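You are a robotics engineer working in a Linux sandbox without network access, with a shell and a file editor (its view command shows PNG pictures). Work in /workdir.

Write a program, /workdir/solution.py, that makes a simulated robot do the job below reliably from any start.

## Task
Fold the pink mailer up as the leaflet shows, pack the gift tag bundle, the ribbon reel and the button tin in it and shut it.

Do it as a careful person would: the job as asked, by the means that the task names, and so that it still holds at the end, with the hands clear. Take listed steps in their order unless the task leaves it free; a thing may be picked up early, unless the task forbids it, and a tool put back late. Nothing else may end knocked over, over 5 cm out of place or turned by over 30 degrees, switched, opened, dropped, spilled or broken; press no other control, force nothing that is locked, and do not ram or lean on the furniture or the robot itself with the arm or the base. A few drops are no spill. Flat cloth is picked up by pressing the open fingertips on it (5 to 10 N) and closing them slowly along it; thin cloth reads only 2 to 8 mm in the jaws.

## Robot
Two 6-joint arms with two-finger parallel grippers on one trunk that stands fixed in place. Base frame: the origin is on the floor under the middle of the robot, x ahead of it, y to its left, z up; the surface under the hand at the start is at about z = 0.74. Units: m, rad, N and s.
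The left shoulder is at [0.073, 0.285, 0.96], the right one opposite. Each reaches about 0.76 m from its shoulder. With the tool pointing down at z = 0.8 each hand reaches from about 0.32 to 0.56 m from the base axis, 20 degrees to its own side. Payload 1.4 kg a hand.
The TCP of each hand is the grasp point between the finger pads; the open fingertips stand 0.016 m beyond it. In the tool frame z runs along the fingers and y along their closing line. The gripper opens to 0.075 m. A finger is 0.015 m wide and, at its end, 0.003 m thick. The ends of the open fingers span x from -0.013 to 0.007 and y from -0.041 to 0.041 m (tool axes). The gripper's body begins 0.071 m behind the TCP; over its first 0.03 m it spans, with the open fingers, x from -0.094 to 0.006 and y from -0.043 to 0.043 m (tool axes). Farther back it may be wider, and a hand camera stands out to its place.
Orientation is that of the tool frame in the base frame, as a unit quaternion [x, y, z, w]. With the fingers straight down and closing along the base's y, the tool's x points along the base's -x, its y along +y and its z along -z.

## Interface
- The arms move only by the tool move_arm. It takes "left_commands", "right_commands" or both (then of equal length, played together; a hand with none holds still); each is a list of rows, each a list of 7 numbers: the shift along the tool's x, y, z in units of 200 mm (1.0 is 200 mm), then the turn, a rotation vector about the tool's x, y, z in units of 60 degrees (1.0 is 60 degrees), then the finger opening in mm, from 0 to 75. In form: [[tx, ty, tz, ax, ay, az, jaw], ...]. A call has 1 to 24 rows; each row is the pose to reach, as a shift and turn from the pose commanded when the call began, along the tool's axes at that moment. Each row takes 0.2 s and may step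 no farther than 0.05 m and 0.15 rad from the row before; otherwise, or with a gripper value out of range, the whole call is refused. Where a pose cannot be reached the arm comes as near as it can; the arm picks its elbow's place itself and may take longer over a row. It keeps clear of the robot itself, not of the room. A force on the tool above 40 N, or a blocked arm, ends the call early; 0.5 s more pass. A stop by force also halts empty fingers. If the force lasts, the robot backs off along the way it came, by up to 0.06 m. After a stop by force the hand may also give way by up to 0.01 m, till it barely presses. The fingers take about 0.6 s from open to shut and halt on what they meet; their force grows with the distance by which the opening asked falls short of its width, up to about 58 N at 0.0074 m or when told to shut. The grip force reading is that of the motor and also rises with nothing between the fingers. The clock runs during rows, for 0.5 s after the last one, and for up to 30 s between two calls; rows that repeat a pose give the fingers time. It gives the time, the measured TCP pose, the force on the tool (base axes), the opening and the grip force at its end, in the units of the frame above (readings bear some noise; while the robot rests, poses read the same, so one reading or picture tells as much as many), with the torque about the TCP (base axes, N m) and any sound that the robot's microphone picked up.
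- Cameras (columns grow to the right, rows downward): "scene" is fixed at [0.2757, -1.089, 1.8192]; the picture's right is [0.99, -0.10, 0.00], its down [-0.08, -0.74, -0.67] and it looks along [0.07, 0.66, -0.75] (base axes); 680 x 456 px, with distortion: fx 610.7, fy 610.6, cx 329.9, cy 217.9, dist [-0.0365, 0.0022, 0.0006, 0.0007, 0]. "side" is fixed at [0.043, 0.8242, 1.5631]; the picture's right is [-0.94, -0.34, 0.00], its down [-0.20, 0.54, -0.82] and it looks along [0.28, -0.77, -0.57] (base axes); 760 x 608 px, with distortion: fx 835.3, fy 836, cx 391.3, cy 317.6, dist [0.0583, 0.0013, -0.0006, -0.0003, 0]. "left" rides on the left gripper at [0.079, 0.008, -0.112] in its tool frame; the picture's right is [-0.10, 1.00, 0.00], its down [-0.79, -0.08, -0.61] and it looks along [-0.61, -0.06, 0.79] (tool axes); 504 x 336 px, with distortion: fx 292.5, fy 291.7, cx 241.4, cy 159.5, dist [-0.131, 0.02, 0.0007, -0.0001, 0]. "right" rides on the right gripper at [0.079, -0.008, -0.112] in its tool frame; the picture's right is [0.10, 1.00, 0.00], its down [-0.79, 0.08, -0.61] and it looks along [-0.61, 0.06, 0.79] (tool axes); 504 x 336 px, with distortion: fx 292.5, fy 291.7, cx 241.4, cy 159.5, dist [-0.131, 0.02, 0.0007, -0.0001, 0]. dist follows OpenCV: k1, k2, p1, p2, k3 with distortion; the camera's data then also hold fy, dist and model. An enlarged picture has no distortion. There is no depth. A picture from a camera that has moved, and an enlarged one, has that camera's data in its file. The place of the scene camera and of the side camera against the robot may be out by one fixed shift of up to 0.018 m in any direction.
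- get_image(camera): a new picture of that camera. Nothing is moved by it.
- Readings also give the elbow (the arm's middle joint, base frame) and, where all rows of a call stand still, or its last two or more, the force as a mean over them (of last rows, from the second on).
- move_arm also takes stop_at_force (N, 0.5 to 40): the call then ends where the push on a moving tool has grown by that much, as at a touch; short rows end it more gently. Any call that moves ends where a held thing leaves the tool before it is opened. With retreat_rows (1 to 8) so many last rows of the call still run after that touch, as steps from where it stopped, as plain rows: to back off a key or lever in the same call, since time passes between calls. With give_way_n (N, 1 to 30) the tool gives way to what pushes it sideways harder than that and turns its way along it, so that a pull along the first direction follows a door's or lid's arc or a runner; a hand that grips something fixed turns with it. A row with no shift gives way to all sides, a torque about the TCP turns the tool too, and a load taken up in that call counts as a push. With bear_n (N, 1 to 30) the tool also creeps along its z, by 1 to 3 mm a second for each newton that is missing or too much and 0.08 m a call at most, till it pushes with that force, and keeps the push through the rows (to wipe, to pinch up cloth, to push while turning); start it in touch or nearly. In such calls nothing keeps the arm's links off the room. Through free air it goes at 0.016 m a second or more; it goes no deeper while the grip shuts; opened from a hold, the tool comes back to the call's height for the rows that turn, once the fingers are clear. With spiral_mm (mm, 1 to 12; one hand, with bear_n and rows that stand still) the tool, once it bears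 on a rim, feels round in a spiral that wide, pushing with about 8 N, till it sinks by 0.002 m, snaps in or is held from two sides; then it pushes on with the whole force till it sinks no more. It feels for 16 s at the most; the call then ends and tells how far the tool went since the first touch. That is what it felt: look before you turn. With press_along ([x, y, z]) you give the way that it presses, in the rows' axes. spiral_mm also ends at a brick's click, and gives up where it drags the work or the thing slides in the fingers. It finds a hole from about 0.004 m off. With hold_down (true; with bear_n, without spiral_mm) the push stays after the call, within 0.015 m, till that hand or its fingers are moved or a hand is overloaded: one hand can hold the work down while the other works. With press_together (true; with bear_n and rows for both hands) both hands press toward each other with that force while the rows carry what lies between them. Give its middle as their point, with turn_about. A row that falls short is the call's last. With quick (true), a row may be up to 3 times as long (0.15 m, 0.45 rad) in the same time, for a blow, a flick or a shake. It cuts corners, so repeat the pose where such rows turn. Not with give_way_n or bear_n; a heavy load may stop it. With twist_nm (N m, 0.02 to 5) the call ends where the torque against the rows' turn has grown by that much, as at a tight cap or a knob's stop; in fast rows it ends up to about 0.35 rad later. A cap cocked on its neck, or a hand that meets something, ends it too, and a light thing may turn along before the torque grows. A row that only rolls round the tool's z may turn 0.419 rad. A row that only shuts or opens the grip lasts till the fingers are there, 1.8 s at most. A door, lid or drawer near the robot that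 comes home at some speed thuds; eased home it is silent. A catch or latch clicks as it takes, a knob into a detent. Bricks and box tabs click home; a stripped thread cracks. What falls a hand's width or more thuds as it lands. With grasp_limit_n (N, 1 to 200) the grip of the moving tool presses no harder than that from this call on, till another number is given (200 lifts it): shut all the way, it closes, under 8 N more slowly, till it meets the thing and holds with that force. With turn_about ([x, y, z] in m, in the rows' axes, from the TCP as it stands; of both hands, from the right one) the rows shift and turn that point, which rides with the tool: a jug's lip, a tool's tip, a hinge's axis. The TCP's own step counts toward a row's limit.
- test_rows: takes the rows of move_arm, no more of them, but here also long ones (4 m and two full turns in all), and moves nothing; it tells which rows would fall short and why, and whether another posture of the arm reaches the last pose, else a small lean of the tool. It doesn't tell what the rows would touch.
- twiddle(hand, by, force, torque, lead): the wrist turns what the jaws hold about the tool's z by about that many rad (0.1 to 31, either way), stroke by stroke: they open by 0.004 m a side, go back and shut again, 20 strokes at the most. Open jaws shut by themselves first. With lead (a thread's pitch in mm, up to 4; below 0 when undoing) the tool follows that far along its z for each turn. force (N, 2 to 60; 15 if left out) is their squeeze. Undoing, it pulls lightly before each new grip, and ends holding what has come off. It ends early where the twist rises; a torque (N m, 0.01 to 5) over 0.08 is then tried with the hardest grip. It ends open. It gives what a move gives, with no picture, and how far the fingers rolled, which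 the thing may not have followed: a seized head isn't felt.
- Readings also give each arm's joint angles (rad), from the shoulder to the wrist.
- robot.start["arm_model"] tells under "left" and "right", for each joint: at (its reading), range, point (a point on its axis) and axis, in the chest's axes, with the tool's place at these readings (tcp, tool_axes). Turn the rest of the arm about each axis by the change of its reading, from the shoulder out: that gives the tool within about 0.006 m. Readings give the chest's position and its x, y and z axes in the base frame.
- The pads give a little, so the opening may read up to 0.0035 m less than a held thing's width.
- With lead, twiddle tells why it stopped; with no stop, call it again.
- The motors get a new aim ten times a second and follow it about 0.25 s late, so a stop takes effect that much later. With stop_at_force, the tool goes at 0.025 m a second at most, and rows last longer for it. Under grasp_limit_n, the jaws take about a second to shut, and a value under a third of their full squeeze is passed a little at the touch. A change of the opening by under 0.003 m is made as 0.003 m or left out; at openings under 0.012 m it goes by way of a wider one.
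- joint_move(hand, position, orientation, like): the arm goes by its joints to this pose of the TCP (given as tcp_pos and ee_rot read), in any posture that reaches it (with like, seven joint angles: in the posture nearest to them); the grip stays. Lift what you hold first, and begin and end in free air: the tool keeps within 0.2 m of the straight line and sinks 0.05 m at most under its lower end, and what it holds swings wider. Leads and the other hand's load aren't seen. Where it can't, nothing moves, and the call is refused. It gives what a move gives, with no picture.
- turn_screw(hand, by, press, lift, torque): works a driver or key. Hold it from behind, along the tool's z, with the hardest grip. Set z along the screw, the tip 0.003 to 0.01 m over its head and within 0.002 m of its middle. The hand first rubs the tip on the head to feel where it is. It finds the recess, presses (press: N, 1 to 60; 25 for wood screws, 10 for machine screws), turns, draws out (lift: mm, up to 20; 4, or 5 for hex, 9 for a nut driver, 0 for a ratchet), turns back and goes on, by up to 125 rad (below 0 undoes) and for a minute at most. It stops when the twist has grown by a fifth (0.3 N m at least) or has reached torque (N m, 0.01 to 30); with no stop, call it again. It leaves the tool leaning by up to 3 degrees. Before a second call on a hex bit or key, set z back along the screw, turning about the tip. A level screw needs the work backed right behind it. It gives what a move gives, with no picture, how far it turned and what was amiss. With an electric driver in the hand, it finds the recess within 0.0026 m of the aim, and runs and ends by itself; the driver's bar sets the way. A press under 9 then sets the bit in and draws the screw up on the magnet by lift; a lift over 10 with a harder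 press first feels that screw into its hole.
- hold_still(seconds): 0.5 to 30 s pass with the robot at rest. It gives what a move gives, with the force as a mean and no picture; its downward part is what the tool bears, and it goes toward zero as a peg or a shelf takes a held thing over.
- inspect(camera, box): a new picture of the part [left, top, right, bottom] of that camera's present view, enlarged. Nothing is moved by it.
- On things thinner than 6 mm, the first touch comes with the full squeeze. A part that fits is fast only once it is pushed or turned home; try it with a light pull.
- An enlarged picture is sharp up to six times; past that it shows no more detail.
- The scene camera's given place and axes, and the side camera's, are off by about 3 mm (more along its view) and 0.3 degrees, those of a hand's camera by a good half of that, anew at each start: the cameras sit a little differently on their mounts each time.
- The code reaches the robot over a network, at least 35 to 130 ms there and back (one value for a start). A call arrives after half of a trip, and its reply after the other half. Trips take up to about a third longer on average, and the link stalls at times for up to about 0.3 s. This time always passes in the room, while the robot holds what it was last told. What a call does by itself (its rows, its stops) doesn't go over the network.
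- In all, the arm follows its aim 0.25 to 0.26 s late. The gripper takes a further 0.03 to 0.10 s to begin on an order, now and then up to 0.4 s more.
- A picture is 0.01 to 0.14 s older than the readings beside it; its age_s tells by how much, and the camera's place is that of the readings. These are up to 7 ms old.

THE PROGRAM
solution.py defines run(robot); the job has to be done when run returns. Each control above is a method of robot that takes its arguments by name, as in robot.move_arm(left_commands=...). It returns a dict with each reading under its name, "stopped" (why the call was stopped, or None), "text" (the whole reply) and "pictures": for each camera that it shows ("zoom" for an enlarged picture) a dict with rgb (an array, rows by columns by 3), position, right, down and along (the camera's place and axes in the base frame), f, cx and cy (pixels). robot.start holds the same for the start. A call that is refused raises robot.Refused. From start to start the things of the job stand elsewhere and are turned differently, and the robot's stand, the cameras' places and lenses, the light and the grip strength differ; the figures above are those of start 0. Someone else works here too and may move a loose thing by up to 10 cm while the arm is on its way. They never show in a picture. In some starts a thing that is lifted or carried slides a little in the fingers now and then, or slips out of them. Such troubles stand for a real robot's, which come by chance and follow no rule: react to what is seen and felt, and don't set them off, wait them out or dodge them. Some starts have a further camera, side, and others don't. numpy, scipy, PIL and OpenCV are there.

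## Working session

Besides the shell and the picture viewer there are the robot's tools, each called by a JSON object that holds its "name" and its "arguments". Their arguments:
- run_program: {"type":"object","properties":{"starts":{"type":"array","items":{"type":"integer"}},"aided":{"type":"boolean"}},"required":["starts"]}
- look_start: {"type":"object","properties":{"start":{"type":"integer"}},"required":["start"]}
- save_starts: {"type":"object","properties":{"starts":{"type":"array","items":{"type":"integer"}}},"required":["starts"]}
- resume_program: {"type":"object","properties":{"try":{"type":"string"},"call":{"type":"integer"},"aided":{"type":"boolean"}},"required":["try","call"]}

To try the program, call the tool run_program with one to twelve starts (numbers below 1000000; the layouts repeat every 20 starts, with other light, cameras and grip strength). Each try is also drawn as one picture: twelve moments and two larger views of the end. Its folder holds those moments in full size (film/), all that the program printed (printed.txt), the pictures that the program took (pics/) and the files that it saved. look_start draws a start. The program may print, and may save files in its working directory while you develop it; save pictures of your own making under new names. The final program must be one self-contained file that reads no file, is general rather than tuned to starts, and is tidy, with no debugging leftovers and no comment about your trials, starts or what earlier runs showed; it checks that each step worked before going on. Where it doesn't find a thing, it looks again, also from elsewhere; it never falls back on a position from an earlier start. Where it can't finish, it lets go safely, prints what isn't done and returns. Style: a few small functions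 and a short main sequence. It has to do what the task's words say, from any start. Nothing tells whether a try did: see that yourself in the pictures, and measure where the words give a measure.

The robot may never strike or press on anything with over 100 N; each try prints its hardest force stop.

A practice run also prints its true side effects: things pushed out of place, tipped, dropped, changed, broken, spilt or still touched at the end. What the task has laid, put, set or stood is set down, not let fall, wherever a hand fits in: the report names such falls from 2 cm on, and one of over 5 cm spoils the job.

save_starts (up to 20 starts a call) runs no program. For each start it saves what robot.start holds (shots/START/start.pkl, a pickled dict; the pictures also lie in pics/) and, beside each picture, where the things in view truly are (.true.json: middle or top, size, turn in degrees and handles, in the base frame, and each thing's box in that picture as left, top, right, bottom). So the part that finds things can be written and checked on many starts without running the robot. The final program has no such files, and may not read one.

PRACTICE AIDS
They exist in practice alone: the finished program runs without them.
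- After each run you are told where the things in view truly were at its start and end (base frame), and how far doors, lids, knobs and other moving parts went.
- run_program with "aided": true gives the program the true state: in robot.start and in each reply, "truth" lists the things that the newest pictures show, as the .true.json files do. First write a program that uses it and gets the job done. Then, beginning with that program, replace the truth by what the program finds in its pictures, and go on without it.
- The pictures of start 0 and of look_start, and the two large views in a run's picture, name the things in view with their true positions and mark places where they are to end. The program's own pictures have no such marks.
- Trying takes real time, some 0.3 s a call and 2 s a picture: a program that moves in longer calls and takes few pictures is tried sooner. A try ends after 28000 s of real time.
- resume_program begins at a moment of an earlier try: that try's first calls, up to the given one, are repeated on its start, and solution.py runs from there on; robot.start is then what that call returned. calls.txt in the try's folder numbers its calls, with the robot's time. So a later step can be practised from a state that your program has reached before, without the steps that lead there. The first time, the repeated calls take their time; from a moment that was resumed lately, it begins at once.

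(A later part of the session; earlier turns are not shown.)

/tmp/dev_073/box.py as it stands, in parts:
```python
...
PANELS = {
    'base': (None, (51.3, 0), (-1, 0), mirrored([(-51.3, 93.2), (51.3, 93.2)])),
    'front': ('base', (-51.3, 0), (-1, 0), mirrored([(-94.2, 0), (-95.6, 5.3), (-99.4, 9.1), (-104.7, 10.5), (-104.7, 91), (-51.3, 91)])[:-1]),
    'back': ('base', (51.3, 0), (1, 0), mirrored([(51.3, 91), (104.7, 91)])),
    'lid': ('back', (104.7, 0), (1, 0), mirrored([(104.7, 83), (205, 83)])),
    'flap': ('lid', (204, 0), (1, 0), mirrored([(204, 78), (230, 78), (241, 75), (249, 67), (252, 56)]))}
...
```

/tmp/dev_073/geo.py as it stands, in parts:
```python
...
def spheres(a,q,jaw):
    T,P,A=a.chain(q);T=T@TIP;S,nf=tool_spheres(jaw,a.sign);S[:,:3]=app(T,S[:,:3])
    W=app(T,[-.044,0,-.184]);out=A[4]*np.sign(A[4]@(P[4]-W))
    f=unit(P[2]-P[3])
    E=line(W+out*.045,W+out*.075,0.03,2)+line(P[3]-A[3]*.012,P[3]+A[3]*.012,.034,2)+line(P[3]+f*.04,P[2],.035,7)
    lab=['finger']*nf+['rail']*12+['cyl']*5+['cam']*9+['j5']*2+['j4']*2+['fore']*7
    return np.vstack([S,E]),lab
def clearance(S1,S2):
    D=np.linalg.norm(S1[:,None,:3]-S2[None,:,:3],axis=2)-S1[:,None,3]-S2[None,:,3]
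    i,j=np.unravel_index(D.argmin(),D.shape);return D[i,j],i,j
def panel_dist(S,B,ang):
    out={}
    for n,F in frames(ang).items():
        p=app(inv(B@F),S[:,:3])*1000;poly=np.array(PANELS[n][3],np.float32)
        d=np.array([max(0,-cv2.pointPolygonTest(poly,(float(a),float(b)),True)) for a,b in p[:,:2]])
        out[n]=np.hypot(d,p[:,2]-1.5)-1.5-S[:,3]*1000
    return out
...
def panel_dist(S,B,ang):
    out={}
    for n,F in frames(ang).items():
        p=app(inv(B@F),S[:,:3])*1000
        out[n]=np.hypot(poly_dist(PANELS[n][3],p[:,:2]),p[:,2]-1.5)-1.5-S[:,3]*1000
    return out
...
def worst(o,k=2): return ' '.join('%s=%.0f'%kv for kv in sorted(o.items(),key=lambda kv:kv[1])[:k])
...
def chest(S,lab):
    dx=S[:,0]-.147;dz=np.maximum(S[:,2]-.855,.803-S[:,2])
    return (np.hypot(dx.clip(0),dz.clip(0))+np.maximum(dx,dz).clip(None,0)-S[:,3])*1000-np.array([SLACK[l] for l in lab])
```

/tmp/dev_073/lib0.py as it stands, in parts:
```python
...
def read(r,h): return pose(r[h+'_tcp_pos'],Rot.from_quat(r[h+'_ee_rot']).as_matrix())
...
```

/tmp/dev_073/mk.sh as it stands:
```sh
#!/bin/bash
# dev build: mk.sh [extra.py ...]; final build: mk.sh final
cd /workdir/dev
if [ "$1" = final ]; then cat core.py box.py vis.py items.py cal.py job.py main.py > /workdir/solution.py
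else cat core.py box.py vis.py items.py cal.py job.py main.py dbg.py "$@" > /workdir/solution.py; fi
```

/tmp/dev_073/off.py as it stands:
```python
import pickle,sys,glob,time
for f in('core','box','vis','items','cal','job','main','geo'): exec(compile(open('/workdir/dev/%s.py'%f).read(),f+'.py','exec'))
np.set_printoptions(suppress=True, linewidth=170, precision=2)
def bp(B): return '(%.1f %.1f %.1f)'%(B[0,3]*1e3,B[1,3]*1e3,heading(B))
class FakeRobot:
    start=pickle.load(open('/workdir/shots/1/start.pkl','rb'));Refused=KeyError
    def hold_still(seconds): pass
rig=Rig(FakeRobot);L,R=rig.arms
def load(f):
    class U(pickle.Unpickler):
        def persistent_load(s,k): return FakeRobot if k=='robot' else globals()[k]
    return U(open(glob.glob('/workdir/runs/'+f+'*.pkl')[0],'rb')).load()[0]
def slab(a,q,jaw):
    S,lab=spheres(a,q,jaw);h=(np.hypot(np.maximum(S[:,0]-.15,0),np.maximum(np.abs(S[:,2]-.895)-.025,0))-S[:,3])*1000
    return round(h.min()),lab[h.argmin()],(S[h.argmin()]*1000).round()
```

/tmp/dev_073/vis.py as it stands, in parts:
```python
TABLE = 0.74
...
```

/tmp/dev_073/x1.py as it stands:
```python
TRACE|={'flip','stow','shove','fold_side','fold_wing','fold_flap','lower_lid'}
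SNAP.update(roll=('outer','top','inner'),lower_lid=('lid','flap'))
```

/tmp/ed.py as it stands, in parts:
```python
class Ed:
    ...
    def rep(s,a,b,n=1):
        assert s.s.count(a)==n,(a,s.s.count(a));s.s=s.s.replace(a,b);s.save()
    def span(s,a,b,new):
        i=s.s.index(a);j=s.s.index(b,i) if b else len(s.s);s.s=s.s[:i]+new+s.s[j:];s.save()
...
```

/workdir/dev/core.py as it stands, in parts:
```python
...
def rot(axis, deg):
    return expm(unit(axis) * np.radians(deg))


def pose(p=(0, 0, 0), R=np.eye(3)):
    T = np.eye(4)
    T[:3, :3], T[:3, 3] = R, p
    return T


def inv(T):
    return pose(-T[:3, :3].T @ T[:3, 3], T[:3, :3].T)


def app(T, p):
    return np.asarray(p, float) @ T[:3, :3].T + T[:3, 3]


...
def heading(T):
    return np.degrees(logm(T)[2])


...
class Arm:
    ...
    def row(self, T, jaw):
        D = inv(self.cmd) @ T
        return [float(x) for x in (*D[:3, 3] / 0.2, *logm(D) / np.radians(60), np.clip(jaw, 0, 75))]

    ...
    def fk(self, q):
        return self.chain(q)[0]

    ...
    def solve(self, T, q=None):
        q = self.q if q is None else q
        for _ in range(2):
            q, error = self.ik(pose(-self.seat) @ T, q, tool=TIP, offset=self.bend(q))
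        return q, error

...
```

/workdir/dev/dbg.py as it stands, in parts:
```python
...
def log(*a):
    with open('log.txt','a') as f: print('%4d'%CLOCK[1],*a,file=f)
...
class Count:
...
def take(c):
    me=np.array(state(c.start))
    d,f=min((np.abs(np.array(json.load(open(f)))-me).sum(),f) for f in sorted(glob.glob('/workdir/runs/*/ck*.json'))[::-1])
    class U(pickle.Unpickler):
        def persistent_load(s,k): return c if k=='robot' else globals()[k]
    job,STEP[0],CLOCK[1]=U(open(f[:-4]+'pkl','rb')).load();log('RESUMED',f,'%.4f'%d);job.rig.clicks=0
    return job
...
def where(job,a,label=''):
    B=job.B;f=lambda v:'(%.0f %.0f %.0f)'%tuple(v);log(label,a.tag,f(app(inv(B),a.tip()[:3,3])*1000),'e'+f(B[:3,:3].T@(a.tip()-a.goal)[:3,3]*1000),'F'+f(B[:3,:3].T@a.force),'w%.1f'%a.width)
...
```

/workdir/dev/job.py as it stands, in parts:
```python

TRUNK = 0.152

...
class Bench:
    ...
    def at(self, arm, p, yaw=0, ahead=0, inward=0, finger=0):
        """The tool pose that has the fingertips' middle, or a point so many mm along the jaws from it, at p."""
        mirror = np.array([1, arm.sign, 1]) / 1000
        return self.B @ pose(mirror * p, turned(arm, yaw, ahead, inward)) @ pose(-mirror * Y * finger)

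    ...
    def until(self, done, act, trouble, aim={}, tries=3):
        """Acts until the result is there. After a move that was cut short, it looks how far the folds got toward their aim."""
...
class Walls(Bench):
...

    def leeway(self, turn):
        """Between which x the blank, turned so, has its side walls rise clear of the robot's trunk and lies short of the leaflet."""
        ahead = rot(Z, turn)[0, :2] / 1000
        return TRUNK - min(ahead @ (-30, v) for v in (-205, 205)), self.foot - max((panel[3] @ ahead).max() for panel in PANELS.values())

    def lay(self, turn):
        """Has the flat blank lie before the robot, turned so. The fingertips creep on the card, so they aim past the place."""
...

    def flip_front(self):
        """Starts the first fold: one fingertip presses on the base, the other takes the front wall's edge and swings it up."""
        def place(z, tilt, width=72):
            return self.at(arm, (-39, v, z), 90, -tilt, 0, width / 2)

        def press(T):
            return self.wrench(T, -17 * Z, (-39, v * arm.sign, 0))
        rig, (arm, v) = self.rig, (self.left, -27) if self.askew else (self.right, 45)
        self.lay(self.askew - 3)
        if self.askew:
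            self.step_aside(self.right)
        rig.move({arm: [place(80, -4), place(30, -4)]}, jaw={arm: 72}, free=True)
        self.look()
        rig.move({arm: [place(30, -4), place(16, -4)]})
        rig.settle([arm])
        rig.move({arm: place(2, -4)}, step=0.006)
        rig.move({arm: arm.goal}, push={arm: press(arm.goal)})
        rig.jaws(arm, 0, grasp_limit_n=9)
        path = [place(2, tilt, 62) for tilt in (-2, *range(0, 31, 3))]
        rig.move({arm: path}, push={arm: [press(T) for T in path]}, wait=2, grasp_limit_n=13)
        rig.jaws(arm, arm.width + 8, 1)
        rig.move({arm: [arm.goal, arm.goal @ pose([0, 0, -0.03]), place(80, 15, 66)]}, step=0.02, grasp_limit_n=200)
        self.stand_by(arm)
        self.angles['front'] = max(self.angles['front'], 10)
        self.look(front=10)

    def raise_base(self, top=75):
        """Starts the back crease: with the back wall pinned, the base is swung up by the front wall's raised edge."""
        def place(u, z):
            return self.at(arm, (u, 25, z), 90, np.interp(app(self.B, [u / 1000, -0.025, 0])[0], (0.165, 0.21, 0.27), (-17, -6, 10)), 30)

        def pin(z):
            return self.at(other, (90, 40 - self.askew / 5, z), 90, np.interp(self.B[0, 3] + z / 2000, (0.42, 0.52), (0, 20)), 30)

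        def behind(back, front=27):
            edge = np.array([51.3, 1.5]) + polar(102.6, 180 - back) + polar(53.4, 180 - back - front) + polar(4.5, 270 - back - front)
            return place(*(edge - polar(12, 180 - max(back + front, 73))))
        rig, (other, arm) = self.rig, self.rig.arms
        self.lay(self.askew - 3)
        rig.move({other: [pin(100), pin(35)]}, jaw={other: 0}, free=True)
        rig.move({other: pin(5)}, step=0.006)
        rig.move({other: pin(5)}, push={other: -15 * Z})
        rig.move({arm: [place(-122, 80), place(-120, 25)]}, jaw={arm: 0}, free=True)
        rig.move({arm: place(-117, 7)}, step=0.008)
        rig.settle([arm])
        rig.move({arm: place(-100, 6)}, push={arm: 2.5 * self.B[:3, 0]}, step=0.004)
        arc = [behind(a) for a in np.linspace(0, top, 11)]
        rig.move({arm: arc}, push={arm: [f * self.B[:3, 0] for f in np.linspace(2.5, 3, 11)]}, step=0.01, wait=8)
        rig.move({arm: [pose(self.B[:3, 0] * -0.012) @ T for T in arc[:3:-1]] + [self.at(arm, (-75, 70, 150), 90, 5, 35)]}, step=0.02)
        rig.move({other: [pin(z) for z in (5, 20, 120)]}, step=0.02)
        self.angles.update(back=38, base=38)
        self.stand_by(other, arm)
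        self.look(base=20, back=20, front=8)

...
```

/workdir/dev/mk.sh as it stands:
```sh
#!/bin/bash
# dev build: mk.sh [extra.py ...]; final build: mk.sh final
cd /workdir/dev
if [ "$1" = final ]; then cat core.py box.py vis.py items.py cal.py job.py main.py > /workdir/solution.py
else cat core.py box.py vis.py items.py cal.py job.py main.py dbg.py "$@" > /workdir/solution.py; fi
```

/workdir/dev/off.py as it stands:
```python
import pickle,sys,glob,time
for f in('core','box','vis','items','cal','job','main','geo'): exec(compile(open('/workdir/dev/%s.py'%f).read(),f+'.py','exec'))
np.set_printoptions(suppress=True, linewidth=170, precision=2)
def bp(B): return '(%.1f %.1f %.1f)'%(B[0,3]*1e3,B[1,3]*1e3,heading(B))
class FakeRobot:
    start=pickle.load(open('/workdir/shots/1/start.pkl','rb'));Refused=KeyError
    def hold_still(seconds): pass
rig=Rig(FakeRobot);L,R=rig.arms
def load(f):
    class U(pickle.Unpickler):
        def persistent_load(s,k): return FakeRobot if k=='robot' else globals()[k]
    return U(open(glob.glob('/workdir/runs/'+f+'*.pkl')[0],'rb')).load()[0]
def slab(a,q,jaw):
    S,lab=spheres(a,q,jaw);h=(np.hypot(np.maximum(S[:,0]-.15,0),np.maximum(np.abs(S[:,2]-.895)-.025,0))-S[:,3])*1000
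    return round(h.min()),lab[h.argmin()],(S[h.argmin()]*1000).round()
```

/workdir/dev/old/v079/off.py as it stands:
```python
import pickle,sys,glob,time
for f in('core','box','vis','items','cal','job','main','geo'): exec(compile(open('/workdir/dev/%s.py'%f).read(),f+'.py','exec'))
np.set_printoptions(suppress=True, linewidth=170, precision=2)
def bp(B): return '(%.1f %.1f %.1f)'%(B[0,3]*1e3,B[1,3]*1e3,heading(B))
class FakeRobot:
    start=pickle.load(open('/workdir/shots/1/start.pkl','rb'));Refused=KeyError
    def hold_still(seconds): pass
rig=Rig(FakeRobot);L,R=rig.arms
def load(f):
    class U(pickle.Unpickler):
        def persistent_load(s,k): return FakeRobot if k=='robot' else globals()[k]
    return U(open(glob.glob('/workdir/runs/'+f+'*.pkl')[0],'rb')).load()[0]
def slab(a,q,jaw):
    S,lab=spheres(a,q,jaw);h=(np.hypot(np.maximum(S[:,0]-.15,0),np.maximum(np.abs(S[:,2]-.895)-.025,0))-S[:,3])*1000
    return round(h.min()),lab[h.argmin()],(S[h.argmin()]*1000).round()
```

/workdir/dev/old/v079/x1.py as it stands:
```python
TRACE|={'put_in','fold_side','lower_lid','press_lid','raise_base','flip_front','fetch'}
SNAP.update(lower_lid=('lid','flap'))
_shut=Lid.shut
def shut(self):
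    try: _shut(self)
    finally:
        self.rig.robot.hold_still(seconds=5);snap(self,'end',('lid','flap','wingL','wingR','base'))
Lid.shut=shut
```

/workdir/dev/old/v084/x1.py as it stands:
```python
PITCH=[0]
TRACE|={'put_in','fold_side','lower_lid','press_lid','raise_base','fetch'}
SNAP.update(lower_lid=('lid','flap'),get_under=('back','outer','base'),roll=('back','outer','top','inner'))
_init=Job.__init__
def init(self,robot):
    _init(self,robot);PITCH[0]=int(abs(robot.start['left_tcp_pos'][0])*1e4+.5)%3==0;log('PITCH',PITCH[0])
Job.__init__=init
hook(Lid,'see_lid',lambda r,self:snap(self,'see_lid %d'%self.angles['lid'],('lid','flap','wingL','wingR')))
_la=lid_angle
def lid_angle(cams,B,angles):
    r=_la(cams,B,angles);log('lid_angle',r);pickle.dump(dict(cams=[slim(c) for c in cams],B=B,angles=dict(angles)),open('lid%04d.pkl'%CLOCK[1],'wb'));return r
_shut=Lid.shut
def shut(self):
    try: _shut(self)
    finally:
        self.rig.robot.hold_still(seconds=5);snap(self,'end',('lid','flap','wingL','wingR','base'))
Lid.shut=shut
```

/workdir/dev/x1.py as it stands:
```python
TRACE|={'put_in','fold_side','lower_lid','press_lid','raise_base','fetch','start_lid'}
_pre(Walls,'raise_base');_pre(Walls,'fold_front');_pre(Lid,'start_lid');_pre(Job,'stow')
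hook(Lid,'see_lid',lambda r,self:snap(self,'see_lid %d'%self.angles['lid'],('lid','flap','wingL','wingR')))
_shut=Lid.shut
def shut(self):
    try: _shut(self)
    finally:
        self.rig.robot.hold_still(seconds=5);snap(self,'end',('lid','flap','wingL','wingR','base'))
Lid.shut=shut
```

```bash
cd /workdir/dev; cat > t1.py <<'E'
exec(open('/workdir/dev/off.py').read())
job=load('088_start158/ck1_158');L,R=job.rig.arms
def sc(T,other,ang,B):
    q,e=R.solve(T,R.rest)
    if e[0]>.001 or e[1]>.03: return {'ik':-50}
    S,lab=spheres(R,q,0);lab=np.array(lab);depth=-1000*app(inv(T),S[:,:3])[:,2]
    m=np.degrees(np.minimum(q-R.range[:,0],R.range[:,1]-q));o={'J%d'%(m.argmin()+1):m.min()-8}
    h=chest(S,lab);o['chest:'+lab[h.argmin()]]=h.min()
    o['table']=((S[:,2]-S[:,3]-.74)*1000)[lab!='finger'].min()-10
    for n,d in panel_dist(S,B,ang).items():
        d=np.where(depth>25,d+5,99);o[n]=d.min()
    o['arm']=clearance(S,other)[0]*1000-22
    return o
for c,psi,v in((.324,43,25),(.294,26,25),(.294,26,70),(.299,29,70)):
    job.B=B=pose([c,0.01,TABLE],rot(Z,psi))
    pin=job.at(L,(90,15,5),90,0,30);other=spheres(L,L.solve(pin,L.rest)[0],0)[0]
    for u,z,back in((-119,7,0),(-100,10,0),(-75,85,32)):
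        ang=dict(front=27,back=back,base=back);res=[]
        for yaw in range(0,181,30):
            for ahead in range(-20,21,5):
                for inward in range(0,51,10):
                    o=sc(job.at(R,(u,v,z),yaw,ahead,inward),other,ang,B);res.append((min(o.values()),yaw,ahead,inward,worst(o,3)))
        res.sort(reverse=True);print(c,psi,v,u,z,'x=%.0f'%(1000*app(B,[u/1000,-v/1000,0])[0]))
        for r in res[:2]+[r for r in res if r[1]==90][:2]: print('   ',r[1:])
E
time python3 t1.py
```

```text
0.324 43 25 -119 7 x=254
    (60, 15, 30, 'J3=27 front=29 chest:rail=49')
    (60, 10, 40, 'front=26 table=32 J6=34')
    (90, -10, 20, 'J6=22 front=26 arm=29')
    (90, -5, 20, 'J6=22 front=29 chest:finger=31')
0.324 43 25 -100 10 x=268
    (90, 15, 20, 'front=18 chest:rail=19 J6=22')
    (90, 10, 20, 'front=16 J6=22 chest:rail=26')
    (90, 15, 20, 'front=18 chest:rail=19 J6=22')
    (90, 10, 20, 'front=16 J6=22 chest:rail=26')
0.324 43 25 -75 85 x=286
    (90, 20, 10, 'J6=29 front=30 chest:finger=41')
    (90, 20, 0, 'front=29 chest:finger=29 J3=32')
    (90, 20, 10, 'J6=29 front=30 chest:finger=41')
    (90, 20, 0, 'front=29 chest:finger=29 J3=32')
0.294 26 25 -119 7 x=198
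    (90, -15, 40, 'front=18 chest:finger=24 front earR=30')
    (60, 0, 40, 'front=17 chest:rail=20 J3=25')
    (90, -15, 40, 'front=18 chest:finger=24 front earR=30')
    (90, -10, 40, 'chest:finger=16 front=20 J3=30')
0.294 26 25 -100 10 x=215
    (30, 0, 0, 'front=11 arm=11 chest:cam=14')
    (60, 15, 30, 'chest:rail=11 front=11 J3=17')
    (90, -10, 20, 'front=9 chest:rail=14 arm=18')
    (90, -5, 30, 'front=9 chest:finger=16 J3=32')
0.294 26 25 -75 85 x=238
    (90, 15, 20, 'front=25 J3=28 chest:finger=32')
    (90, 10, 10, 'front=24 chest:finger=28 J3=38')
    (90, 15, 20, 'front=25 J3=28 chest:finger=32')
    (90, 10, 10, 'front=24 chest:finger=28 J3=38')
0.294 26 70 -119 7 x=218
    (90, -5, 40, 'J3=25 front=26 chest:finger=27')
    (90, -10, 30, 'front=24 chest:finger=26 front earR=26')
    (90, -5, 40, 'J3=25 front=26 chest:finger=27')
    (90, -10, 30, 'front=24 chest:finger=26 front earR=26')
0.294 26 70 -100 10 x=235
    (90, 10, 40, 'front=14 J3=15 chest:rail=15')
    (90, 5, 40, 'front=13 front earR=14 J3=20')
    (90, 10, 40, 'front=14 J3=15 chest:rail=15')
    (90, 5, 40, 'front=13 front earR=14 J3=20')
0.294 26 70 -75 85 x=257
    (90, 15, 10, 'front=26 front earR=28 J3=28')
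    (90, 10, 10, 'front=25 front earR=27 J3=33')
    (90, 15, 10, 'front=26 front earR=28 J3=28')
    (90, 10, 10, 'front=25 front earR=27 J3=33')
0.299 29 70 -119 7 x=229
    (90, -5, 30, 'front=27 chest:finger=27 front earR=29')
    (90, -10, 20, 'front=25 chest:finger=25 front earR=27')
    (90, -5, 30, 'front=27 chest:finger=27 front earR=29')
    (90, -10, 20, 'front=25 chest:finger=25 front earR=27')
0.299 29 70 -100 10 x=245
    (90, 10, 40, 'front=15 front earR=16 J3=19')
    (90, 10, 30, 'front=14 chest:rail=16 front earR=17')
    (90, 10, 40, 'front=15 front earR=16 J3=19')
    (90, 10, 30, 'front=14 chest:rail=16 front earR=17')
0.299 29 70 -75 85 x=267
    (90, 15, 10, 'front=27 front earR=29 J3=29')
    (90, 15, 20, 'J3=26 front=26 front earR=28')
    (90, 15, 10, 'front=27 front earR=29 J3=29')
    (90, 15, 20, 'J3=26 front=26 front earR=28')
real	0m27.744s
user	0m26.954s
sys	0m0.892s
```

```bash
cd /workdir/dev; mkdir -p old/v088; cp core.py box.py vis.py items.py cal.py job.py main.py old/v088/; cat > e1.py <<'E'
from ed import Ed
j=Ed('job.py')
j.rep("TRUNK = 0.152","TRUNK = 0.169")
j.span("    def leeway(self, turn):","    def flip_front(self):",'''    def lay(self, turn, trunk=0):
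        """Has the flat blank lie before the robot, turned so, short of the leaflet, and so that its side walls would rise clear of the trunk."""
        def leeway(turn):
            ahead = rot(Z, turn)[0, :2] / 1000
            return trunk - min(ahead @ (-31, v) for v in (-205, 205)), self.foot - max((panel[3] @ ahead).max() for panel in PANELS.values())

        def placed():
            (x, y), (near, far) = self.B[:2, 3], leeway(heading(self.B))
            return max(near, aim - 0.016) < x < min(far + 0.002, aim + 0.012) and abs(y) < 0.025 and abs(heading(self.B) - turn) < 5.5

        def drag():
            # The fingertips creep on the card, so they aim past the place.
            self.drag(pose([aim + 0.008, -0.12 * self.B[1, 3], TABLE], rot(Z, turn + 0.15 * (turn - heading(self.B)))))
        near, far = leeway(turn)
        aim = min(max(far - np.interp(self.foot, (0.56, 0.6), (0.008, 0.016)), (near + far) / 2), self.station + 0.005)
        try:
            self.until(placed, drag, 'the blank does not slide into place', tries=4)
        except Failed:
            if np.hypot(self.B[0, 3] - aim, self.B[1, 3]) > 0.04:
                raise

''')
j.rep("""return self.at(arm, (u, 25, z), 90, np.interp(app(self.B, [u / 1000, -0.025, 0])[0], (0.165, 0.21, 0.27), (-17, -6, 10)), 30)""",
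"""return self.at(arm, (u, 25 + cramp, z), 90, np.interp(app(self.B, [u / 1000, -0.025, 0])[0], (0.165, 0.21, 0.27), (-17, -6, 10)), 30 + cramp / 4)""")
j.rep("(90, 40 - self.askew / 5, z)","(90, 40 - self.askew / 5 - cramp, z)")
j.rep("""        rig, (other, arm) = self.rig, self.rig.arms
        self.lay(self.askew - 3)
""","""        rig, (other, arm), cramp = self.rig, self.rig.arms, np.interp(self.foot, (0.56, 0.58), (20, 0))
        self.lay(self.askew - 3 - cramp, TRUNK)
""")
E
cat ed.py; python3 e1.py; python3 dry.py 0.554 2>&1 | cut -c1-250 | head -70
```

```text
class Ed:
    def __init__(s,f): s.p='/workdir/dev/'+f;s.s=open(s.p).read()
    def rep(s,a,b,n=1):
        assert s.s.count(a)==n,(a,s.s.count(a));s.s=s.s.replace(a,b);s.save()
    def span(s,a,b,new):
        i=s.s.index(a);j=s.s.index(b,i) if b else len(s.s);s.s=s.s[:i]+new+s.s[j:];s.save()
    def save(s): open(s.p,'w').write(s.s)
survey                     arms=6(finger/finger)
find/step_aside            joint=9(LJ4)
drag                       arms=10(j5/j5) joint=9(RJ4) boxleaf=-2()
drag/stand_by              joint=9(RJ4) askew=5(R) boxleaf=-1()
raise_base                 arms=8(rail/finger) boxleaf=-1()
raise_base/stand_by        boxleaf=-1()
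fold_front/pinch           boxleaf=-1()
fold_front/bend            table=-7(Rrail)
fold_front/stand_by        boxleaf=6()
fold_back/pinch            boxleaf=6()
let_go/release             arms=-1(finger/finger) boxleaf=6()
let_go/stand_by            arms=14(finger/finger) boxleaf=6()
fold_back/bend             boxleaf=6()
fold_back/release          boxleaf=6()
hold/stand_by              joint=9(LJ4)
fold_ear                   leaf=15(Rj5 [  96. -138.   40.])
seat_tab                   arms=13(finger/finger) box=11(Lfinger:flap [ -5.  81. 104.])
put_in                     boxrail=9(Rrail:wingL [-2. 47.  7.]) boxj5=14(Rj5:flap [ -2. -52.   7.]) boxfinger=-1(Rfinger:innerR [ -4. -68.  27.])
stow/stand_by              joint=9(LJ4)
pack/stand_by              joint=9(LJ4)
start_flap                 arms=3(finger/finger)
fold_flap                  jump=10(L) arms=9(j5/finger) joint=9(RJ4)
lower_lid                  box=11(Rfinger:lid [ -8. -25. 146.])
rows 2685.5 -> 537.1 s
```

```bash
cd /workdir/dev; ./mk.sh x1.py
```

```text
(no output)
```

{"name": "resume_program", "arguments": {"try": "088_start158", "call": 158, "aided": true}}

```text
start 158: the program ran to its end; ended at 243 s after 77 calls; force stops 0; side effects: none; picture: runs/089_start158/film.png
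truly, at the start (base frame, m): pink mailer middle [0.274, 0.033, 0.741], turned -74.0 degrees; gift tag bundle middle [0.354, 0.294, 0.748], turned 140.0 degrees; pink mailer inside top [0.278, 0.034, 0.743], turned -74.0 degrees; ribbon reel middle [0.241, -0.234, 0.748], turned 152.0 degrees; button tin middle [0.258, -0.353, 0.748], turned 28.0 degrees; pink mailer right inner wall middle [0.325, -0.138, 0.741], turned to 0.0 degrees (shut 90.0, open 0.0); pink mailer right wall top middle [0.316, -0.11, 0.741], turned to -0.0 degrees (shut 90.0, open 0.0); pink mailer right outer wall middle [0.308, -0.082, 0.741], turned to -0.0 degrees (shut 90.0, open 0.0); pink mailer right front ear middle [0.232, -0.096, 0.741], turned to -0.0 degrees (shut 90.0, open 0.0); pink mailer left outer wall middle [0.241, 0.149, 0.741], turned to -0.0 degrees (shut 90.0, open 0.0); pink mailer left wall top middle [0.232, 0.177, 0.741], turned to -0.0 degrees (shut 90.0, open 0.0); pink mailer left front ear middle [0.169, 0.12, 0.741], turned to -0.0 degrees (shut 90.0, open 0.0); pink mailer left back ear middle [0.316, 0.163, 0.741], turned to 0.0 degrees (shut 90.0, open 0.0); pink mailer right back ear middle [0.379, -0.053, 0.741], turned to 0.0 degrees (shut 90.0, open 0.0); pink mailer front wall middle [0.2, 0.012, 0.741], turned to 0.0 degrees (shut 90.0, open 0.0); pink mailer back wall middle [0.349, 0.055, 0.741], turned to -0.0 degrees (shut 90.0, open 0.0)
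truly, at the end (base frame, m): pink mailer middle [0.288, -0.005, 0.742], turned -62.0 degrees; gift tag bundle middle [0.364, 0.326, 0.748], turned 139.0 degrees; pink mailer inside top [0.291, -0.003, 0.743], turned -62.0 degrees; ribbon reel middle [0.366, -0.331, 0.748], turned 152.0 degrees; button tin middle [0.258, -0.353, 0.748], turned 28.0 degrees; pink mailer right inner wall middle [0.371, -0.163, 0.742], turned to -0.0 degrees (shut 90.0, open 0.0); pink mailer left back ear middle [0.303, 0.13, 0.742], turned to 0.2 degrees (shut 90.0, open 0.0); pink mailer right wall top middle [0.358, -0.137, 0.742], turned to 0.6 degrees (shut 90.0, open 0.0); pink mailer left wall top middle [0.218, 0.128, 0.742], turned to 0.5 degrees (shut 90.0, open 0.0); pink mailer left inner wall middle [0.204, 0.153, 0.742], turned to -0.0 degrees (shut 90.0, open 0.0); pink mailer left outer wall middle [0.232, 0.101, 0.742], turned to 0.1 degrees (shut 90.0, open 0.0); pink mailer right outer wall middle [0.344, -0.111, 0.742], turned to 0.1 degrees (shut 90.0, open 0.0); pink mailer left lid wing middle [0.378, 0.157, 0.742], turned to 0.2 degrees (shut 90.0, open 0.0); pink mailer right front ear middle [0.273, -0.14, 0.747], turned to 0.1 degrees (shut 90.0, open 0.0); pink mailer right back ear middle [0.408, -0.068, 0.742], turned to 0.3 degrees (shut 90.0, open 0.0); pink mailer back wall middle [0.357, 0.032, 0.742], turned to -0.0 degrees (shut 90.0, open 0.0)
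truly, parts that move: pink mailer right inner wall turns from 90 (shut) to 0 (open) degrees: 0 at the start, 0 to 0 on the way, -0 at the end; pink mailer right wall top turns from 90 (shut) to 0 (open) degrees: -0 at the start, -0 to 0.8 on the way, 0.6 at the end; pink mailer right outer wall turns from 90 (shut) to 0 (open) degrees: -0 at the start, -0.1 to 0.6 on the way, 0.1 at the end; pink mailer right front ear turns from 90 (shut) to 0 (open) degrees: -0 at the start, -0 to 0.1 on the way, 0.1 at the end; pink mailer left outer wall turns from 90 (shut) to 0 (open) degrees: -0 at the start, -0 to 0.3 on the way, 0.1 at the end; pink mailer left wall top turns from 90 (shut) to 0 (open) degrees: -0 at the start, -0 to 0.7 on the way, 0.5 at the end; pink mailer left front ear turns from 90 (shut) to 0 (open) degrees: -0 at the start, -0 to 0.2 on the way, 0.2 at the end; pink mailer left back ear turns from 90 (shut) to 0 (open) degrees: 0 at the start, 0 to 0.2 on the way, 0.2 at the end
FAILED the back crease does not give @ fold_walls
```

```bash
cd /workdir; cut -c1-250 runs/089_start158/log.txt
```

```text
 158 RESUMED /workdir/runs/088_start158/ck1_158.json 0.0340
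 163 look drag/look (323.7 13.1 43.2) err(0.9 -0.3 -0.7)
 173 look drag/look (297.4 -2.0 28.2) moved(-6.2 -0.7 5.5) err(0.1 -0.4 -0.7)
 174 ~raise_base:1055 L (85 19 31) e(-5 9 -4) F(1 -1 3) w0.0
 175 ~raise_base:1056 L (90 7 8) e(0 -3 3) F(1 0 3) w0.0
 176 ~raise_base:1057 L (89 14 2) e(-1 3 -3) F(1 0 16) w0.0
 177 HEARD fold_walls/raise_base right hand out of reach, approached as far as the arm can row 8 (row 8: the arm would meet the robot's body; short by 0.012 m and 0.0 rad)
 193 look fold_walls/look (297.4 -1.9 28.2) err(0.2 -0.3 -0.6) base=0/0 back=-0/?
 193 CK ck1_193 raise_base t=200
 194 ~raise_base:1055 L (87 18 30) e(-3 8 -5) F(-0 1 4) w0.0
 195 ~raise_base:1056 L (91 10 6) e(1 -1 1) F(1 0 3) w0.0
 196 ~raise_base:1057 L (90 14 2) e(-0 4 -3) F(-1 2 15) w0.0
 197 HEARD fold_walls/raise_base right hand out of reach, approached as far as the arm can row 8 (row 8: the arm would meet the robot's body; short by 0.021 m and 0.0 rad)
 213 look fold_walls/look (297.3 -2.0 28.2) err(0.1 -0.4 -0.6) base=1/0 back=0/?
 213 CK ck1_213 raise_base t=220
 214 ~raise_base:1055 L (86 19 30) e(-4 8 -5) F(1 -0 3) w0.0
 215 ~raise_base:1056 L (92 8 7) e(2 -2 2) F(1 2 3) w0.0
 216 ~raise_base:1057 L (90 15 2) e(-0 4 -3) F(1 -1 14) w0.0
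 217 HEARD fold_walls/raise_base right hand out of reach, approached as far as the arm can row 8 (row 8: the arm would meet the robot's body; short by 0.015 m and 0.0 rad)
 233 look fold_walls/look (297.3 -2.0 28.2) err(0.1 -0.4 -0.6) base=0/0 back=-0/-0
 235 FAILED the back crease does not give @ fold_walls t=241 real=103 iR=-0 beL=0 tR=1 tL=0 iL=-0 oL=0 oR=0 wL=0 feR=0 beR=0 back=-0 base=0
```

```bash
cd /workdir/dev; cat > x2.py <<'E'
def run(robot):
    c=Count(robot);job=take(c);L,R=job.rig.arms
    job.B=pose([.297,-.002,TABLE],rot(Z,27));out=[]
    for u,v,z in((-122,45,80),(-120,45,25),(-117,45,7),(-117,75,7),(-100,45,6),(-90,45,50)):
        for yaw in(60,90,120):
            for inward in(20,35,50):
                s=''
                for ahead in(-20,-10,0,10):
                    T=job.at(R,(u,v,z),yaw,ahead,inward);q,e=R.solve(T,R.rest)
                    if e[0]>.002 or e[1]>.05: s+='   ik ';continue
                    mid=R.fk(R.solve(job.at(R,(-60,100,120),yaw,ahead,inward),R.rest)[0])
                    r=robot.test_rows(right_commands=[R.row(mid,0),R.row(R.fk(q),0)])
                    if not out: log(r['text'])
                    out.append((q,r['text']))
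                    m=re.search(r'row 2.*?short by ([0-9.]+)',r['text'])
                    s+=' %4.0f%s'%(1000*float(m[1]),'b' if 'body' in r['text'] else '?') if m else '   ok '
                log(u,v,z,yaw,inward,s)
    pickle.dump(out,open('tests.pkl','wb'))
E
./mk.sh x2.py
```

```text
(no output)
```

{"name": "resume_program", "arguments": {"try": "088_start158", "call": 158}}

```text
start 158: the program ran to its end; ended at 185 s after 192 calls; force stops 0; side effects: none; picture: runs/090_start158/film.png
truly, at the start (base frame, m): pink mailer middle [0.274, 0.033, 0.741], turned -74.0 degrees; gift tag bundle middle [0.354, 0.294, 0.748], turned 140.0 degrees; pink mailer inside top [0.278, 0.034, 0.743], turned -74.0 degrees; ribbon reel middle [0.241, -0.234, 0.748], turned 152.0 degrees; button tin middle [0.258, -0.353, 0.748], turned 28.0 degrees; pink mailer right inner wall middle [0.325, -0.138, 0.741], turned to 0.0 degrees (shut 90.0, open 0.0); pink mailer right wall top middle [0.316, -0.11, 0.741], turned to -0.0 degrees (shut 90.0, open 0.0); pink mailer right outer wall middle [0.308, -0.082, 0.741], turned to -0.0 degrees (shut 90.0, open 0.0); pink mailer right front ear middle [0.232, -0.096, 0.741], turned to -0.0 degrees (shut 90.0, open 0.0); pink mailer left outer wall middle [0.241, 0.149, 0.741], turned to -0.0 degrees (shut 90.0, open 0.0); pink mailer left wall top middle [0.232, 0.177, 0.741], turned to -0.0 degrees (shut 90.0, open 0.0); pink mailer left front ear middle [0.169, 0.12, 0.741], turned to -0.0 degrees (shut 90.0, open 0.0); pink mailer left back ear middle [0.316, 0.163, 0.741], turned to 0.0 degrees (shut 90.0, open 0.0); pink mailer right back ear middle [0.379, -0.053, 0.741], turned to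 0.0 degrees (shut 90.0, open 0.0); pink mailer front wall middle [0.2, 0.012, 0.741], turned to 0.0 degrees (shut 90.0, open 0.0); pink mailer back wall middle [0.349, 0.055, 0.741], turned to -0.0 degrees (shut 90.0, open 0.0)
truly, at the end (base frame, m): pink mailer middle [0.314, 0.009, 0.742], turned -47.0 degrees; gift tag bundle middle [0.364, 0.326, 0.748], turned 139.0 degrees; pink mailer inside top [0.317, 0.012, 0.743], turned -47.0 degrees; ribbon reel middle [0.366, -0.331, 0.748], turned 152.0 degrees; button tin middle [0.258, -0.353, 0.748], turned 28.0 degrees; pink mailer left back ear middle [0.294, 0.144, 0.742], turned to 0.2 degrees (shut 90.0, open 0.0); pink mailer left outer wall middle [0.233, 0.097, 0.742], turned to 0.3 degrees (shut 90.0, open 0.0); pink mailer left wall top middle [0.212, 0.119, 0.742], turned to 0.5 degrees (shut 90.0, open 0.0); pink mailer left lid wing middle [0.359, 0.189, 0.742], turned to 0.1 degrees (shut 90.0, open 0.0); pink mailer left inner wall middle [0.193, 0.141, 0.742], turned to -0.0 degrees (shut 90.0, open 0.0); pink mailer back wall middle [0.372, 0.062, 0.742], turned to -0.0 degrees (shut 90.0, open 0.0); pink mailer left front ear middle [0.182, 0.04, 0.747], turned to 0.2 degrees (shut 90.0, open 0.0); pink mailer lid middle [0.428, 0.114, 0.742], turned to -0.0 degrees (shut 90.0, open 0.0); pink mailer front wall middle [0.258, -0.043, 0.748], turned to 13.4 degrees (shut 90.0, open 0.0); pink mailer tuck flap middle [0.481, 0.164, 0.742], turned to 0.0 degrees (shut 90.0, open 0.0); pink mailer right back ear middle [0.447, -0.021, 0.742], turned to 0.2 degrees (shut 90.0, open 0.0)
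truly, parts that move: pink mailer right inner wall turns from 90 (shut) to 0 (open) degrees: 0 at the start, 0 to 0 on the way, 0 at the end; pink mailer right wall top turns from 90 (shut) to 0 (open) degrees: -0 at the start, -0 to -0 on the way, -0 at the end; pink mailer right outer wall turns from 90 (shut) to 0 (open) degrees: -0 at the start, -0 to -0 on the way, -0 at the end; pink mailer right front ear turns from 90 (shut) to 0 (open) degrees: -0 at the start, -0 to -0 on the way, -0 at the end; pink mailer left outer wall turns from 90 (shut) to 0 (open) degrees: -0 at the start, -0 to 0.3 on the way, 0.3 at the end; pink mailer left wall top turns from 90 (shut) to 0 (open) degrees: -0 at the start, -0 to 0.5 on the way, 0.5 at the end; pink mailer left front ear turns from 90 (shut) to 0 (open) degrees: -0 at the start, -0 to 0.2 on the way, 0.2 at the end; pink mailer left back ear turns from 90 (shut) to 0 (open) degrees: 0 at the start, 0 to 0.2 on the way, 0.2 at the end
```

```bash
cd /workdir; cut -c1-400 runs/090_start158/log.txt
```

```text
 158 RESUMED /workdir/runs/088_start158/ck1_158.json 0.0341
 158 every row is in reach
 158 -122 45 80 60 20    ok    ok    ok    10b
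 158 -122 45 80 60 35    ok    ok    ok     7b
 158 -122 45 80 60 50    ok    ok    ok    ok 
 158 -122 45 80 90 20    ok    ok    10b   18b
 158 -122 45 80 90 35    ok    ok     6b   14b
 158 -122 45 80 90 50    ok    ok     4b   10b
 158 -122 45 80 120 20    ok    ok    11b   23b
 158 -122 45 80 120 35    ok    ok    11b   22b
 158 -122 45 80 120 50    ik    ik    ik    ik 
 158 -120 45 25 60 20    ok    ok    14b   31b
 158 -120 45 25 60 35    ok    ok    ok    18b
 158 -120 45 25 60 50    ok    ok    ok     4b
 158 -120 45 25 90 20    ok    20b   35b   49b
 158 -120 45 25 90 35    ok     5b   24b   40b
 158 -120 45 25 90 50    ok    ok    12b   30b
 158 -120 45 25 120 20    10b   28b   45b   62b
 158 -120 45 25 120 35     4b   23b   43b   61b
 158 -120 45 25 120 50    ik    ik    ik    ik 
 158 -117 45 7 60 20    ok    ok    11b   31b
 158 -117 45 7 60 35    ok    ok    ok    16b
 158 -117 45 7 60 50    ok    ok    ok    ok 
 158 -117 45 7 90 20     6b   26b   43b   60b
 158 -117 45 7 90 35    ok     9b   31b   49b
 158 -117 45 7 90 50    ok    ok    14b   37b
 158 -117 45 7 120 20    19b   39b   57b   75b
 158 -117 45 7 120 35    12b   33b   54b   74b
 158 -117 45 7 120 50    ik    ik    ik    ik 
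 158 -117 75 7 60 20    ok    ok    ok     7b
 158 -117 75 7 60 35    ok    ok    ok    ok 
 158 -117 75 7 60 50    ok    ok    ok    ok 
 158 -117 75 7 90 20    ok    12b   33b   51b
 158 -117 75 7 90 35    ok    ok    15b   38b
 158 -117 75 7 90 50    ok    ok    ok    23b
 158 -117 75 7 120 20     7b   28b   48b   69b
 158 -117 75 7 120 35    ok    23b   45b   66b
 158 -117 75 7 120 50    ik    ik    ik    ik 
 158 -100 45 6 60 20    ok    ok    ok    ok 
 158 -100 45 6 60 35    ok    ok    ok    ok 
 158 -100 45 6 60 50    ok    ok    ok    ok 
 158 -100 45 6 90 20    ok    13b   33b   51b
 158 -100 45 6 90 35    ok    ok    14b   37b
 158 -100 45 6 90 50    ok    ok    ok    22b
 158 -100 45 6 120 20     7b   29b   49b   70b
 158 -100 45 6 120 35    ok    21b   45b   66b
 158 -100 45 6 120 50    ik    ik    ik    ik 
 158 -90 45 50 60 20    ok    ok    ok    ok 
 158 -90 45 50 60 35    ok    ok    ok    ok 
 158 -90 45 50 60 50    ok    ok    ok    ok 
 158 -90 45 50 90 20    ok    ok    ok    13b
 158 -90 45 50 90 35    ok    ok    ok    ok 
 158 -90 45 50 90 50    ok    ok    ok    ok 
 158 -90 45 50 120 20    ok    ok     9b   29b
 158 -90 45 50 120 35    ok    ok     4b   25b
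 158 -90 45 50 120 50    ik    ik    ik    ik 
```

```bash
cd /workdir/dev; cat > e1.py <<'E'
from ed import Ed
j=Ed('job.py')
j.rep("(u, 25 + cramp, z), 90,","(u, 25 + 45 * cramp, z), 90,")
j.rep("30 + cramp / 4)","30 + 15 * cramp)")
j.rep("self.askew / 5 - cramp, z)","self.askew / 5 - 30 * cramp, z)")
j.rep("(0.56, 0.58), (20, 0))","(0.562, 0.58), (1, 0))")
j.rep("self.askew - 3 - cramp, TRUNK","self.askew - 3 - 20 * cramp, TRUNK")
E
python3 e1.py; python3 dry.py 0.554 2>&1 | cut -c1-250 | grep raise_base; ./mk.sh x1.py
```

```text
raise_base                 boxleaf=-1()
raise_base/stand_by        boxleaf=-1()
```

```bash
cd /workdir/dev; echo "UNTIL[0]=2" > x2.py; ./mk.sh x1.py x2.py
```

```text
(no output)
```

{"name": "resume_program", "arguments": {"try": "088_start158", "call": 158, "aided": true}}

```text
start 158: the program ran to its end; ended at 268 s after 68 calls; force stops 0; side effects: none; picture: runs/091_start158/film.png
truly, at the start (base frame, m): pink mailer middle [0.274, 0.033, 0.741], turned -74.0 degrees; gift tag bundle middle [0.354, 0.294, 0.748], turned 140.0 degrees; pink mailer inside top [0.278, 0.034, 0.743], turned -74.0 degrees; ribbon reel middle [0.241, -0.234, 0.748], turned 152.0 degrees; button tin middle [0.258, -0.353, 0.748], turned 28.0 degrees; pink mailer right inner wall middle [0.325, -0.138, 0.741], turned to 0.0 degrees (shut 90.0, open 0.0); pink mailer right wall top middle [0.316, -0.11, 0.741], turned to -0.0 degrees (shut 90.0, open 0.0); pink mailer right outer wall middle [0.308, -0.082, 0.741], turned to -0.0 degrees (shut 90.0, open 0.0); pink mailer right front ear middle [0.232, -0.096, 0.741], turned to -0.0 degrees (shut 90.0, open 0.0); pink mailer left outer wall middle [0.241, 0.149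, 0.741], turned to -0.0 degrees (shut 90.0, open 0.0); pink mailer left wall top middle [0.232, 0.177, 0.741], turned to -0.0 degrees (shut 90.0, open 0.0); pink mailer left front ear middle [0.169, 0.12, 0.741], turned to -0.0 degrees (shut 90.0, open 0.0); pink mailer left back ear middle [0.316, 0.163, 0.741], turned to 0.0 degrees (shut 90.0, open 0.0); pink mailer right back ear middle [0.379, -0.053, 0.741], turned to 0.0 degrees (shut 90.0, open 0.0); pink mailer front wall middle [0.2, 0.012, 0.741], turned to 0.0 degrees (shut 90.0, open 0.0); pink mailer back wall middle [0.349, 0.055, 0.741], turned to -0.0 degrees (shut 90.0, open 0.0)
truly, at the end (base frame, m): pink mailer middle [0.289, -0.004, 0.742], turned -61.0 degrees; gift tag bundle middle [0.364, 0.326, 0.748], turned 139.0 degrees; pink mailer inside top [0.293, -0.002, 0.743], turned -61.0 degrees; ribbon reel middle [0.366, -0.331, 0.748], turned 152.0 degrees; button tin middle [0.258, -0.353, 0.748], turned 28.0 degrees; pink mailer right inner wall middle [0.377, -0.16, 0.742], turned to -0.0 degrees (shut 90.0, open 0.0); pink mailer left back ear middle [0.301, 0.131, 0.742], turned to 0.2 degrees (shut 90.0, open 0.0); pink mailer right wall top middle [0.363, -0.135, 0.742], turned to 0.5 degrees (shut 90.0, open 0.0); pink mailer left wall top middle [0.216, 0.127, 0.742], turned to 0.5 degrees (shut 90.0, open 0.0); pink mailer left inner wall middle [0.202, 0.152, 0.742], turned to -0.0 degrees (shut 90.0, open 0.0); pink mailer left outer wall middle [0.231, 0.101, 0.742], turned to 0.5 degrees (shut 90.0, open 0.0); pink mailer left lid wing middle [0.375, 0.16, 0.742], turned to 0.3 degrees (shut 90.0, open 0.0); pink mailer right outer wall middle [0.348, -0.109, 0.742], turned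 to 0.1 degrees (shut 90.0, open 0.0); pink mailer right front ear middle [0.278, -0.139, 0.748], turned to -0.0 degrees (shut 90.0, open 0.0); pink mailer right back ear middle [0.411, -0.064, 0.742], turned to 0.2 degrees (shut 90.0, open 0.0); pink mailer back wall middle [0.358, 0.034, 0.741], turned to 0.0 degrees (shut 90.0, open 0.0)
truly, parts that move: pink mailer right inner wall turns from 90 (shut) to 0 (open) degrees: 0 at the start, 0 to 0 on the way, -0 at the end; pink mailer right wall top turns from 90 (shut) to 0 (open) degrees: -0 at the start, -0 to 0.7 on the way, 0.5 at the end; pink mailer right outer wall turns from 90 (shut) to 0 (open) degrees: -0 at the start, -0 to 0.6 on the way, 0.1 at the end; pink mailer right front ear turns from 90 (shut) to 0 (open) degrees: -0 at the start, -0 to 0.1 on the way, -0 at the end; pink mailer left outer wall turns from 90 (shut) to 0 (open) degrees: -0 at the start, -0 to 0.5 on the way, 0.5 at the end; pink mailer left wall top turns from 90 (shut) to 0 (open) degrees: -0 at the start, -0 to 0.6 on the way, 0.5 at the end; pink mailer left front ear turns from 90 (shut) to 0 (open) degrees: -0 at the start, -0 to 0.2 on the way, 0.2 at the end; pink mailer left back ear turns from 90 (shut) to 0 (open) degrees: 0 at the start, 0 to 0.2 on the way, 0.2 at the end
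FAILED the back crease does not give @ fold_walls
```

```bash
cd /workdir; cut -c1-250 runs/091_start158/log.txt
```

```text
 158 RESUMED /workdir/runs/088_start158/ck1_158.json 0.0341
 163 look drag/look (323.6 13.1 43.2) err(0.9 -0.2 -0.7)
 173 look drag/look (297.2 -1.0 28.7) moved(-3.5 0.2 6.1) err(0.0 -0.3 -0.2)
 174 ~raise_base:1055 L (85 8 32) e(-5 7 -3) F(1 -1 3) w0.0
 175 ~raise_base:1056 L (91 -4 8) e(1 -4 3) F(2 -0 3) w0.0
 176 ~raise_base:1057 L (88 5 2) e(-2 5 -3) F(2 -2 13) w0.0
 177 ~raise_base:1058 R (-122 -73 24) e(-2 -3 -1) F(2 -1 3) w0.0
 178 ~raise_base:1059 R (-115 -72 7) e(2 -2 0) F(0 0 4) w0.0
 179 ~raise_base:1060 R (-116 -70 7) e(1 -0 0) F(1 -2 2) w0.0
 180 ~raise_base:1061 R (-105 -71 6) e(-5 -1 -0) F(-7 -1 -0) w0.0
 182 ~raise_base:1063 R (52 -73 151) e(23 -3 9) F(-7 1 -2) w0.0
 183 ~raise_base:1064 R (-71 -69 153) e(4 1 3) F(-1 -1 -4) w0.0
 184 ~raise_base:1065 L (93 -4 122) e(3 -4 2) F(1 0 -4) w0.0
 189 look raise_base/look (297.7 -1.1 29.0) err(0.4 -0.7 -0.9) base=1/0 front=13/? back=0/0
 189 CK ck1_189 raise_base t=207
 190 ~raise_base:1055 L (86 10 31) e(-4 9 -4) F(1 0 2) w0.0
 191 ~raise_base:1056 L (91 -3 7) e(1 -3 2) F(0 -0 4) w0.0
 192 ~raise_base:1057 L (89 5 2) e(-1 5 -3) F(2 -3 15) w0.0
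 193 ~raise_base:1058 R (-127 -73 24) e(-7 -3 -1) F(0 -1 3) w0.0
 194 ~raise_base:1059 R (-114 -72 7) e(3 -2 0) F(-2 -1 4) w0.0
 195 ~raise_base:1060 R (-119 -70 7) e(-2 -0 -0) F(-2 -0 2) w0.0
 196 ~raise_base:1060 R (-115 -70 7) e(2 -0 0) F(2 -2 -4) w0.0
 197 ~raise_base:1060 R (-117 -71 7) e(-0 -1 0) F(3 -2 -6) w0.0
 198 ~raise_base:1061 R (-105 -71 6) e(-5 -1 -0) F(-5 -3 1) w0.0
 200 ~raise_base:1063 R (52 -74 151) e(23 -4 9) F(-7 0 -1) w0.0
 201 ~raise_base:1064 R (-72 -70 153) e(3 0 3) F(-1 -2 -5) w0.0
 202 ~raise_base:1065 L (93 -4 123) e(3 -4 3) F(0 0 -3) w0.0
 207 look raise_base/look (298.0 -1.1 29.3) err(-0.3 -0.4 -0.6) base=1/0 front=13/? back=0/0
 207 CK ck1_207 raise_base t=237
 208 ~raise_base:1055 L (86 8 31) e(-4 8 -4) F(0 -0 3) w0.0
 209 ~raise_base:1056 L (91 -1 6) e(1 -1 1) F(0 -0 4) w0.0
 210 ~raise_base:1057 L (89 3 2) e(-1 2 -3) F(-1 2 14) w0.0
 211 ~raise_base:1058 R (-126 -73 24) e(-6 -3 -1) F(0 0 2) w0.0
 212 ~raise_base:1059 R (-114 -73 7) e(3 -3 -0) F(1 -1 2) w0.0
 213 ~raise_base:1060 R (-115 -71 7) e(2 -1 -0) F(1 -2 1) w0.0
 214 ~raise_base:1060 R (-116 -70 8) e(1 0 1) F(1 -1 0) w0.0
 215 ~raise_base:1061 R (-105 -70 7) e(-5 0 1) F(-5 -3 0) w0.0
 217 ~raise_base:1063 R (50 -74 151) e(21 -4 9) F(-7 1 -1) w0.0
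 218 ~raise_base:1064 R (-73 -69 153) e(2 1 3) F(-1 -3 -3) w0.0
 219 ~raise_base:1065 L (93 -3 122) e(3 -3 2) F(0 0 -4) w0.0
 224 look raise_base/look (298.7 -1.2 29.7) err(0.3 -0.7 -0.1) base=1/0 front=13/? back=-0/0
 226 FAILED the back crease does not give @ fold_walls t=266 real=143 iR=-0 beL=0 tR=0 tL=0 iL=-0 oL=0 wL=0 oR=0 feR=-0 beR=0 back=0 base=0
```

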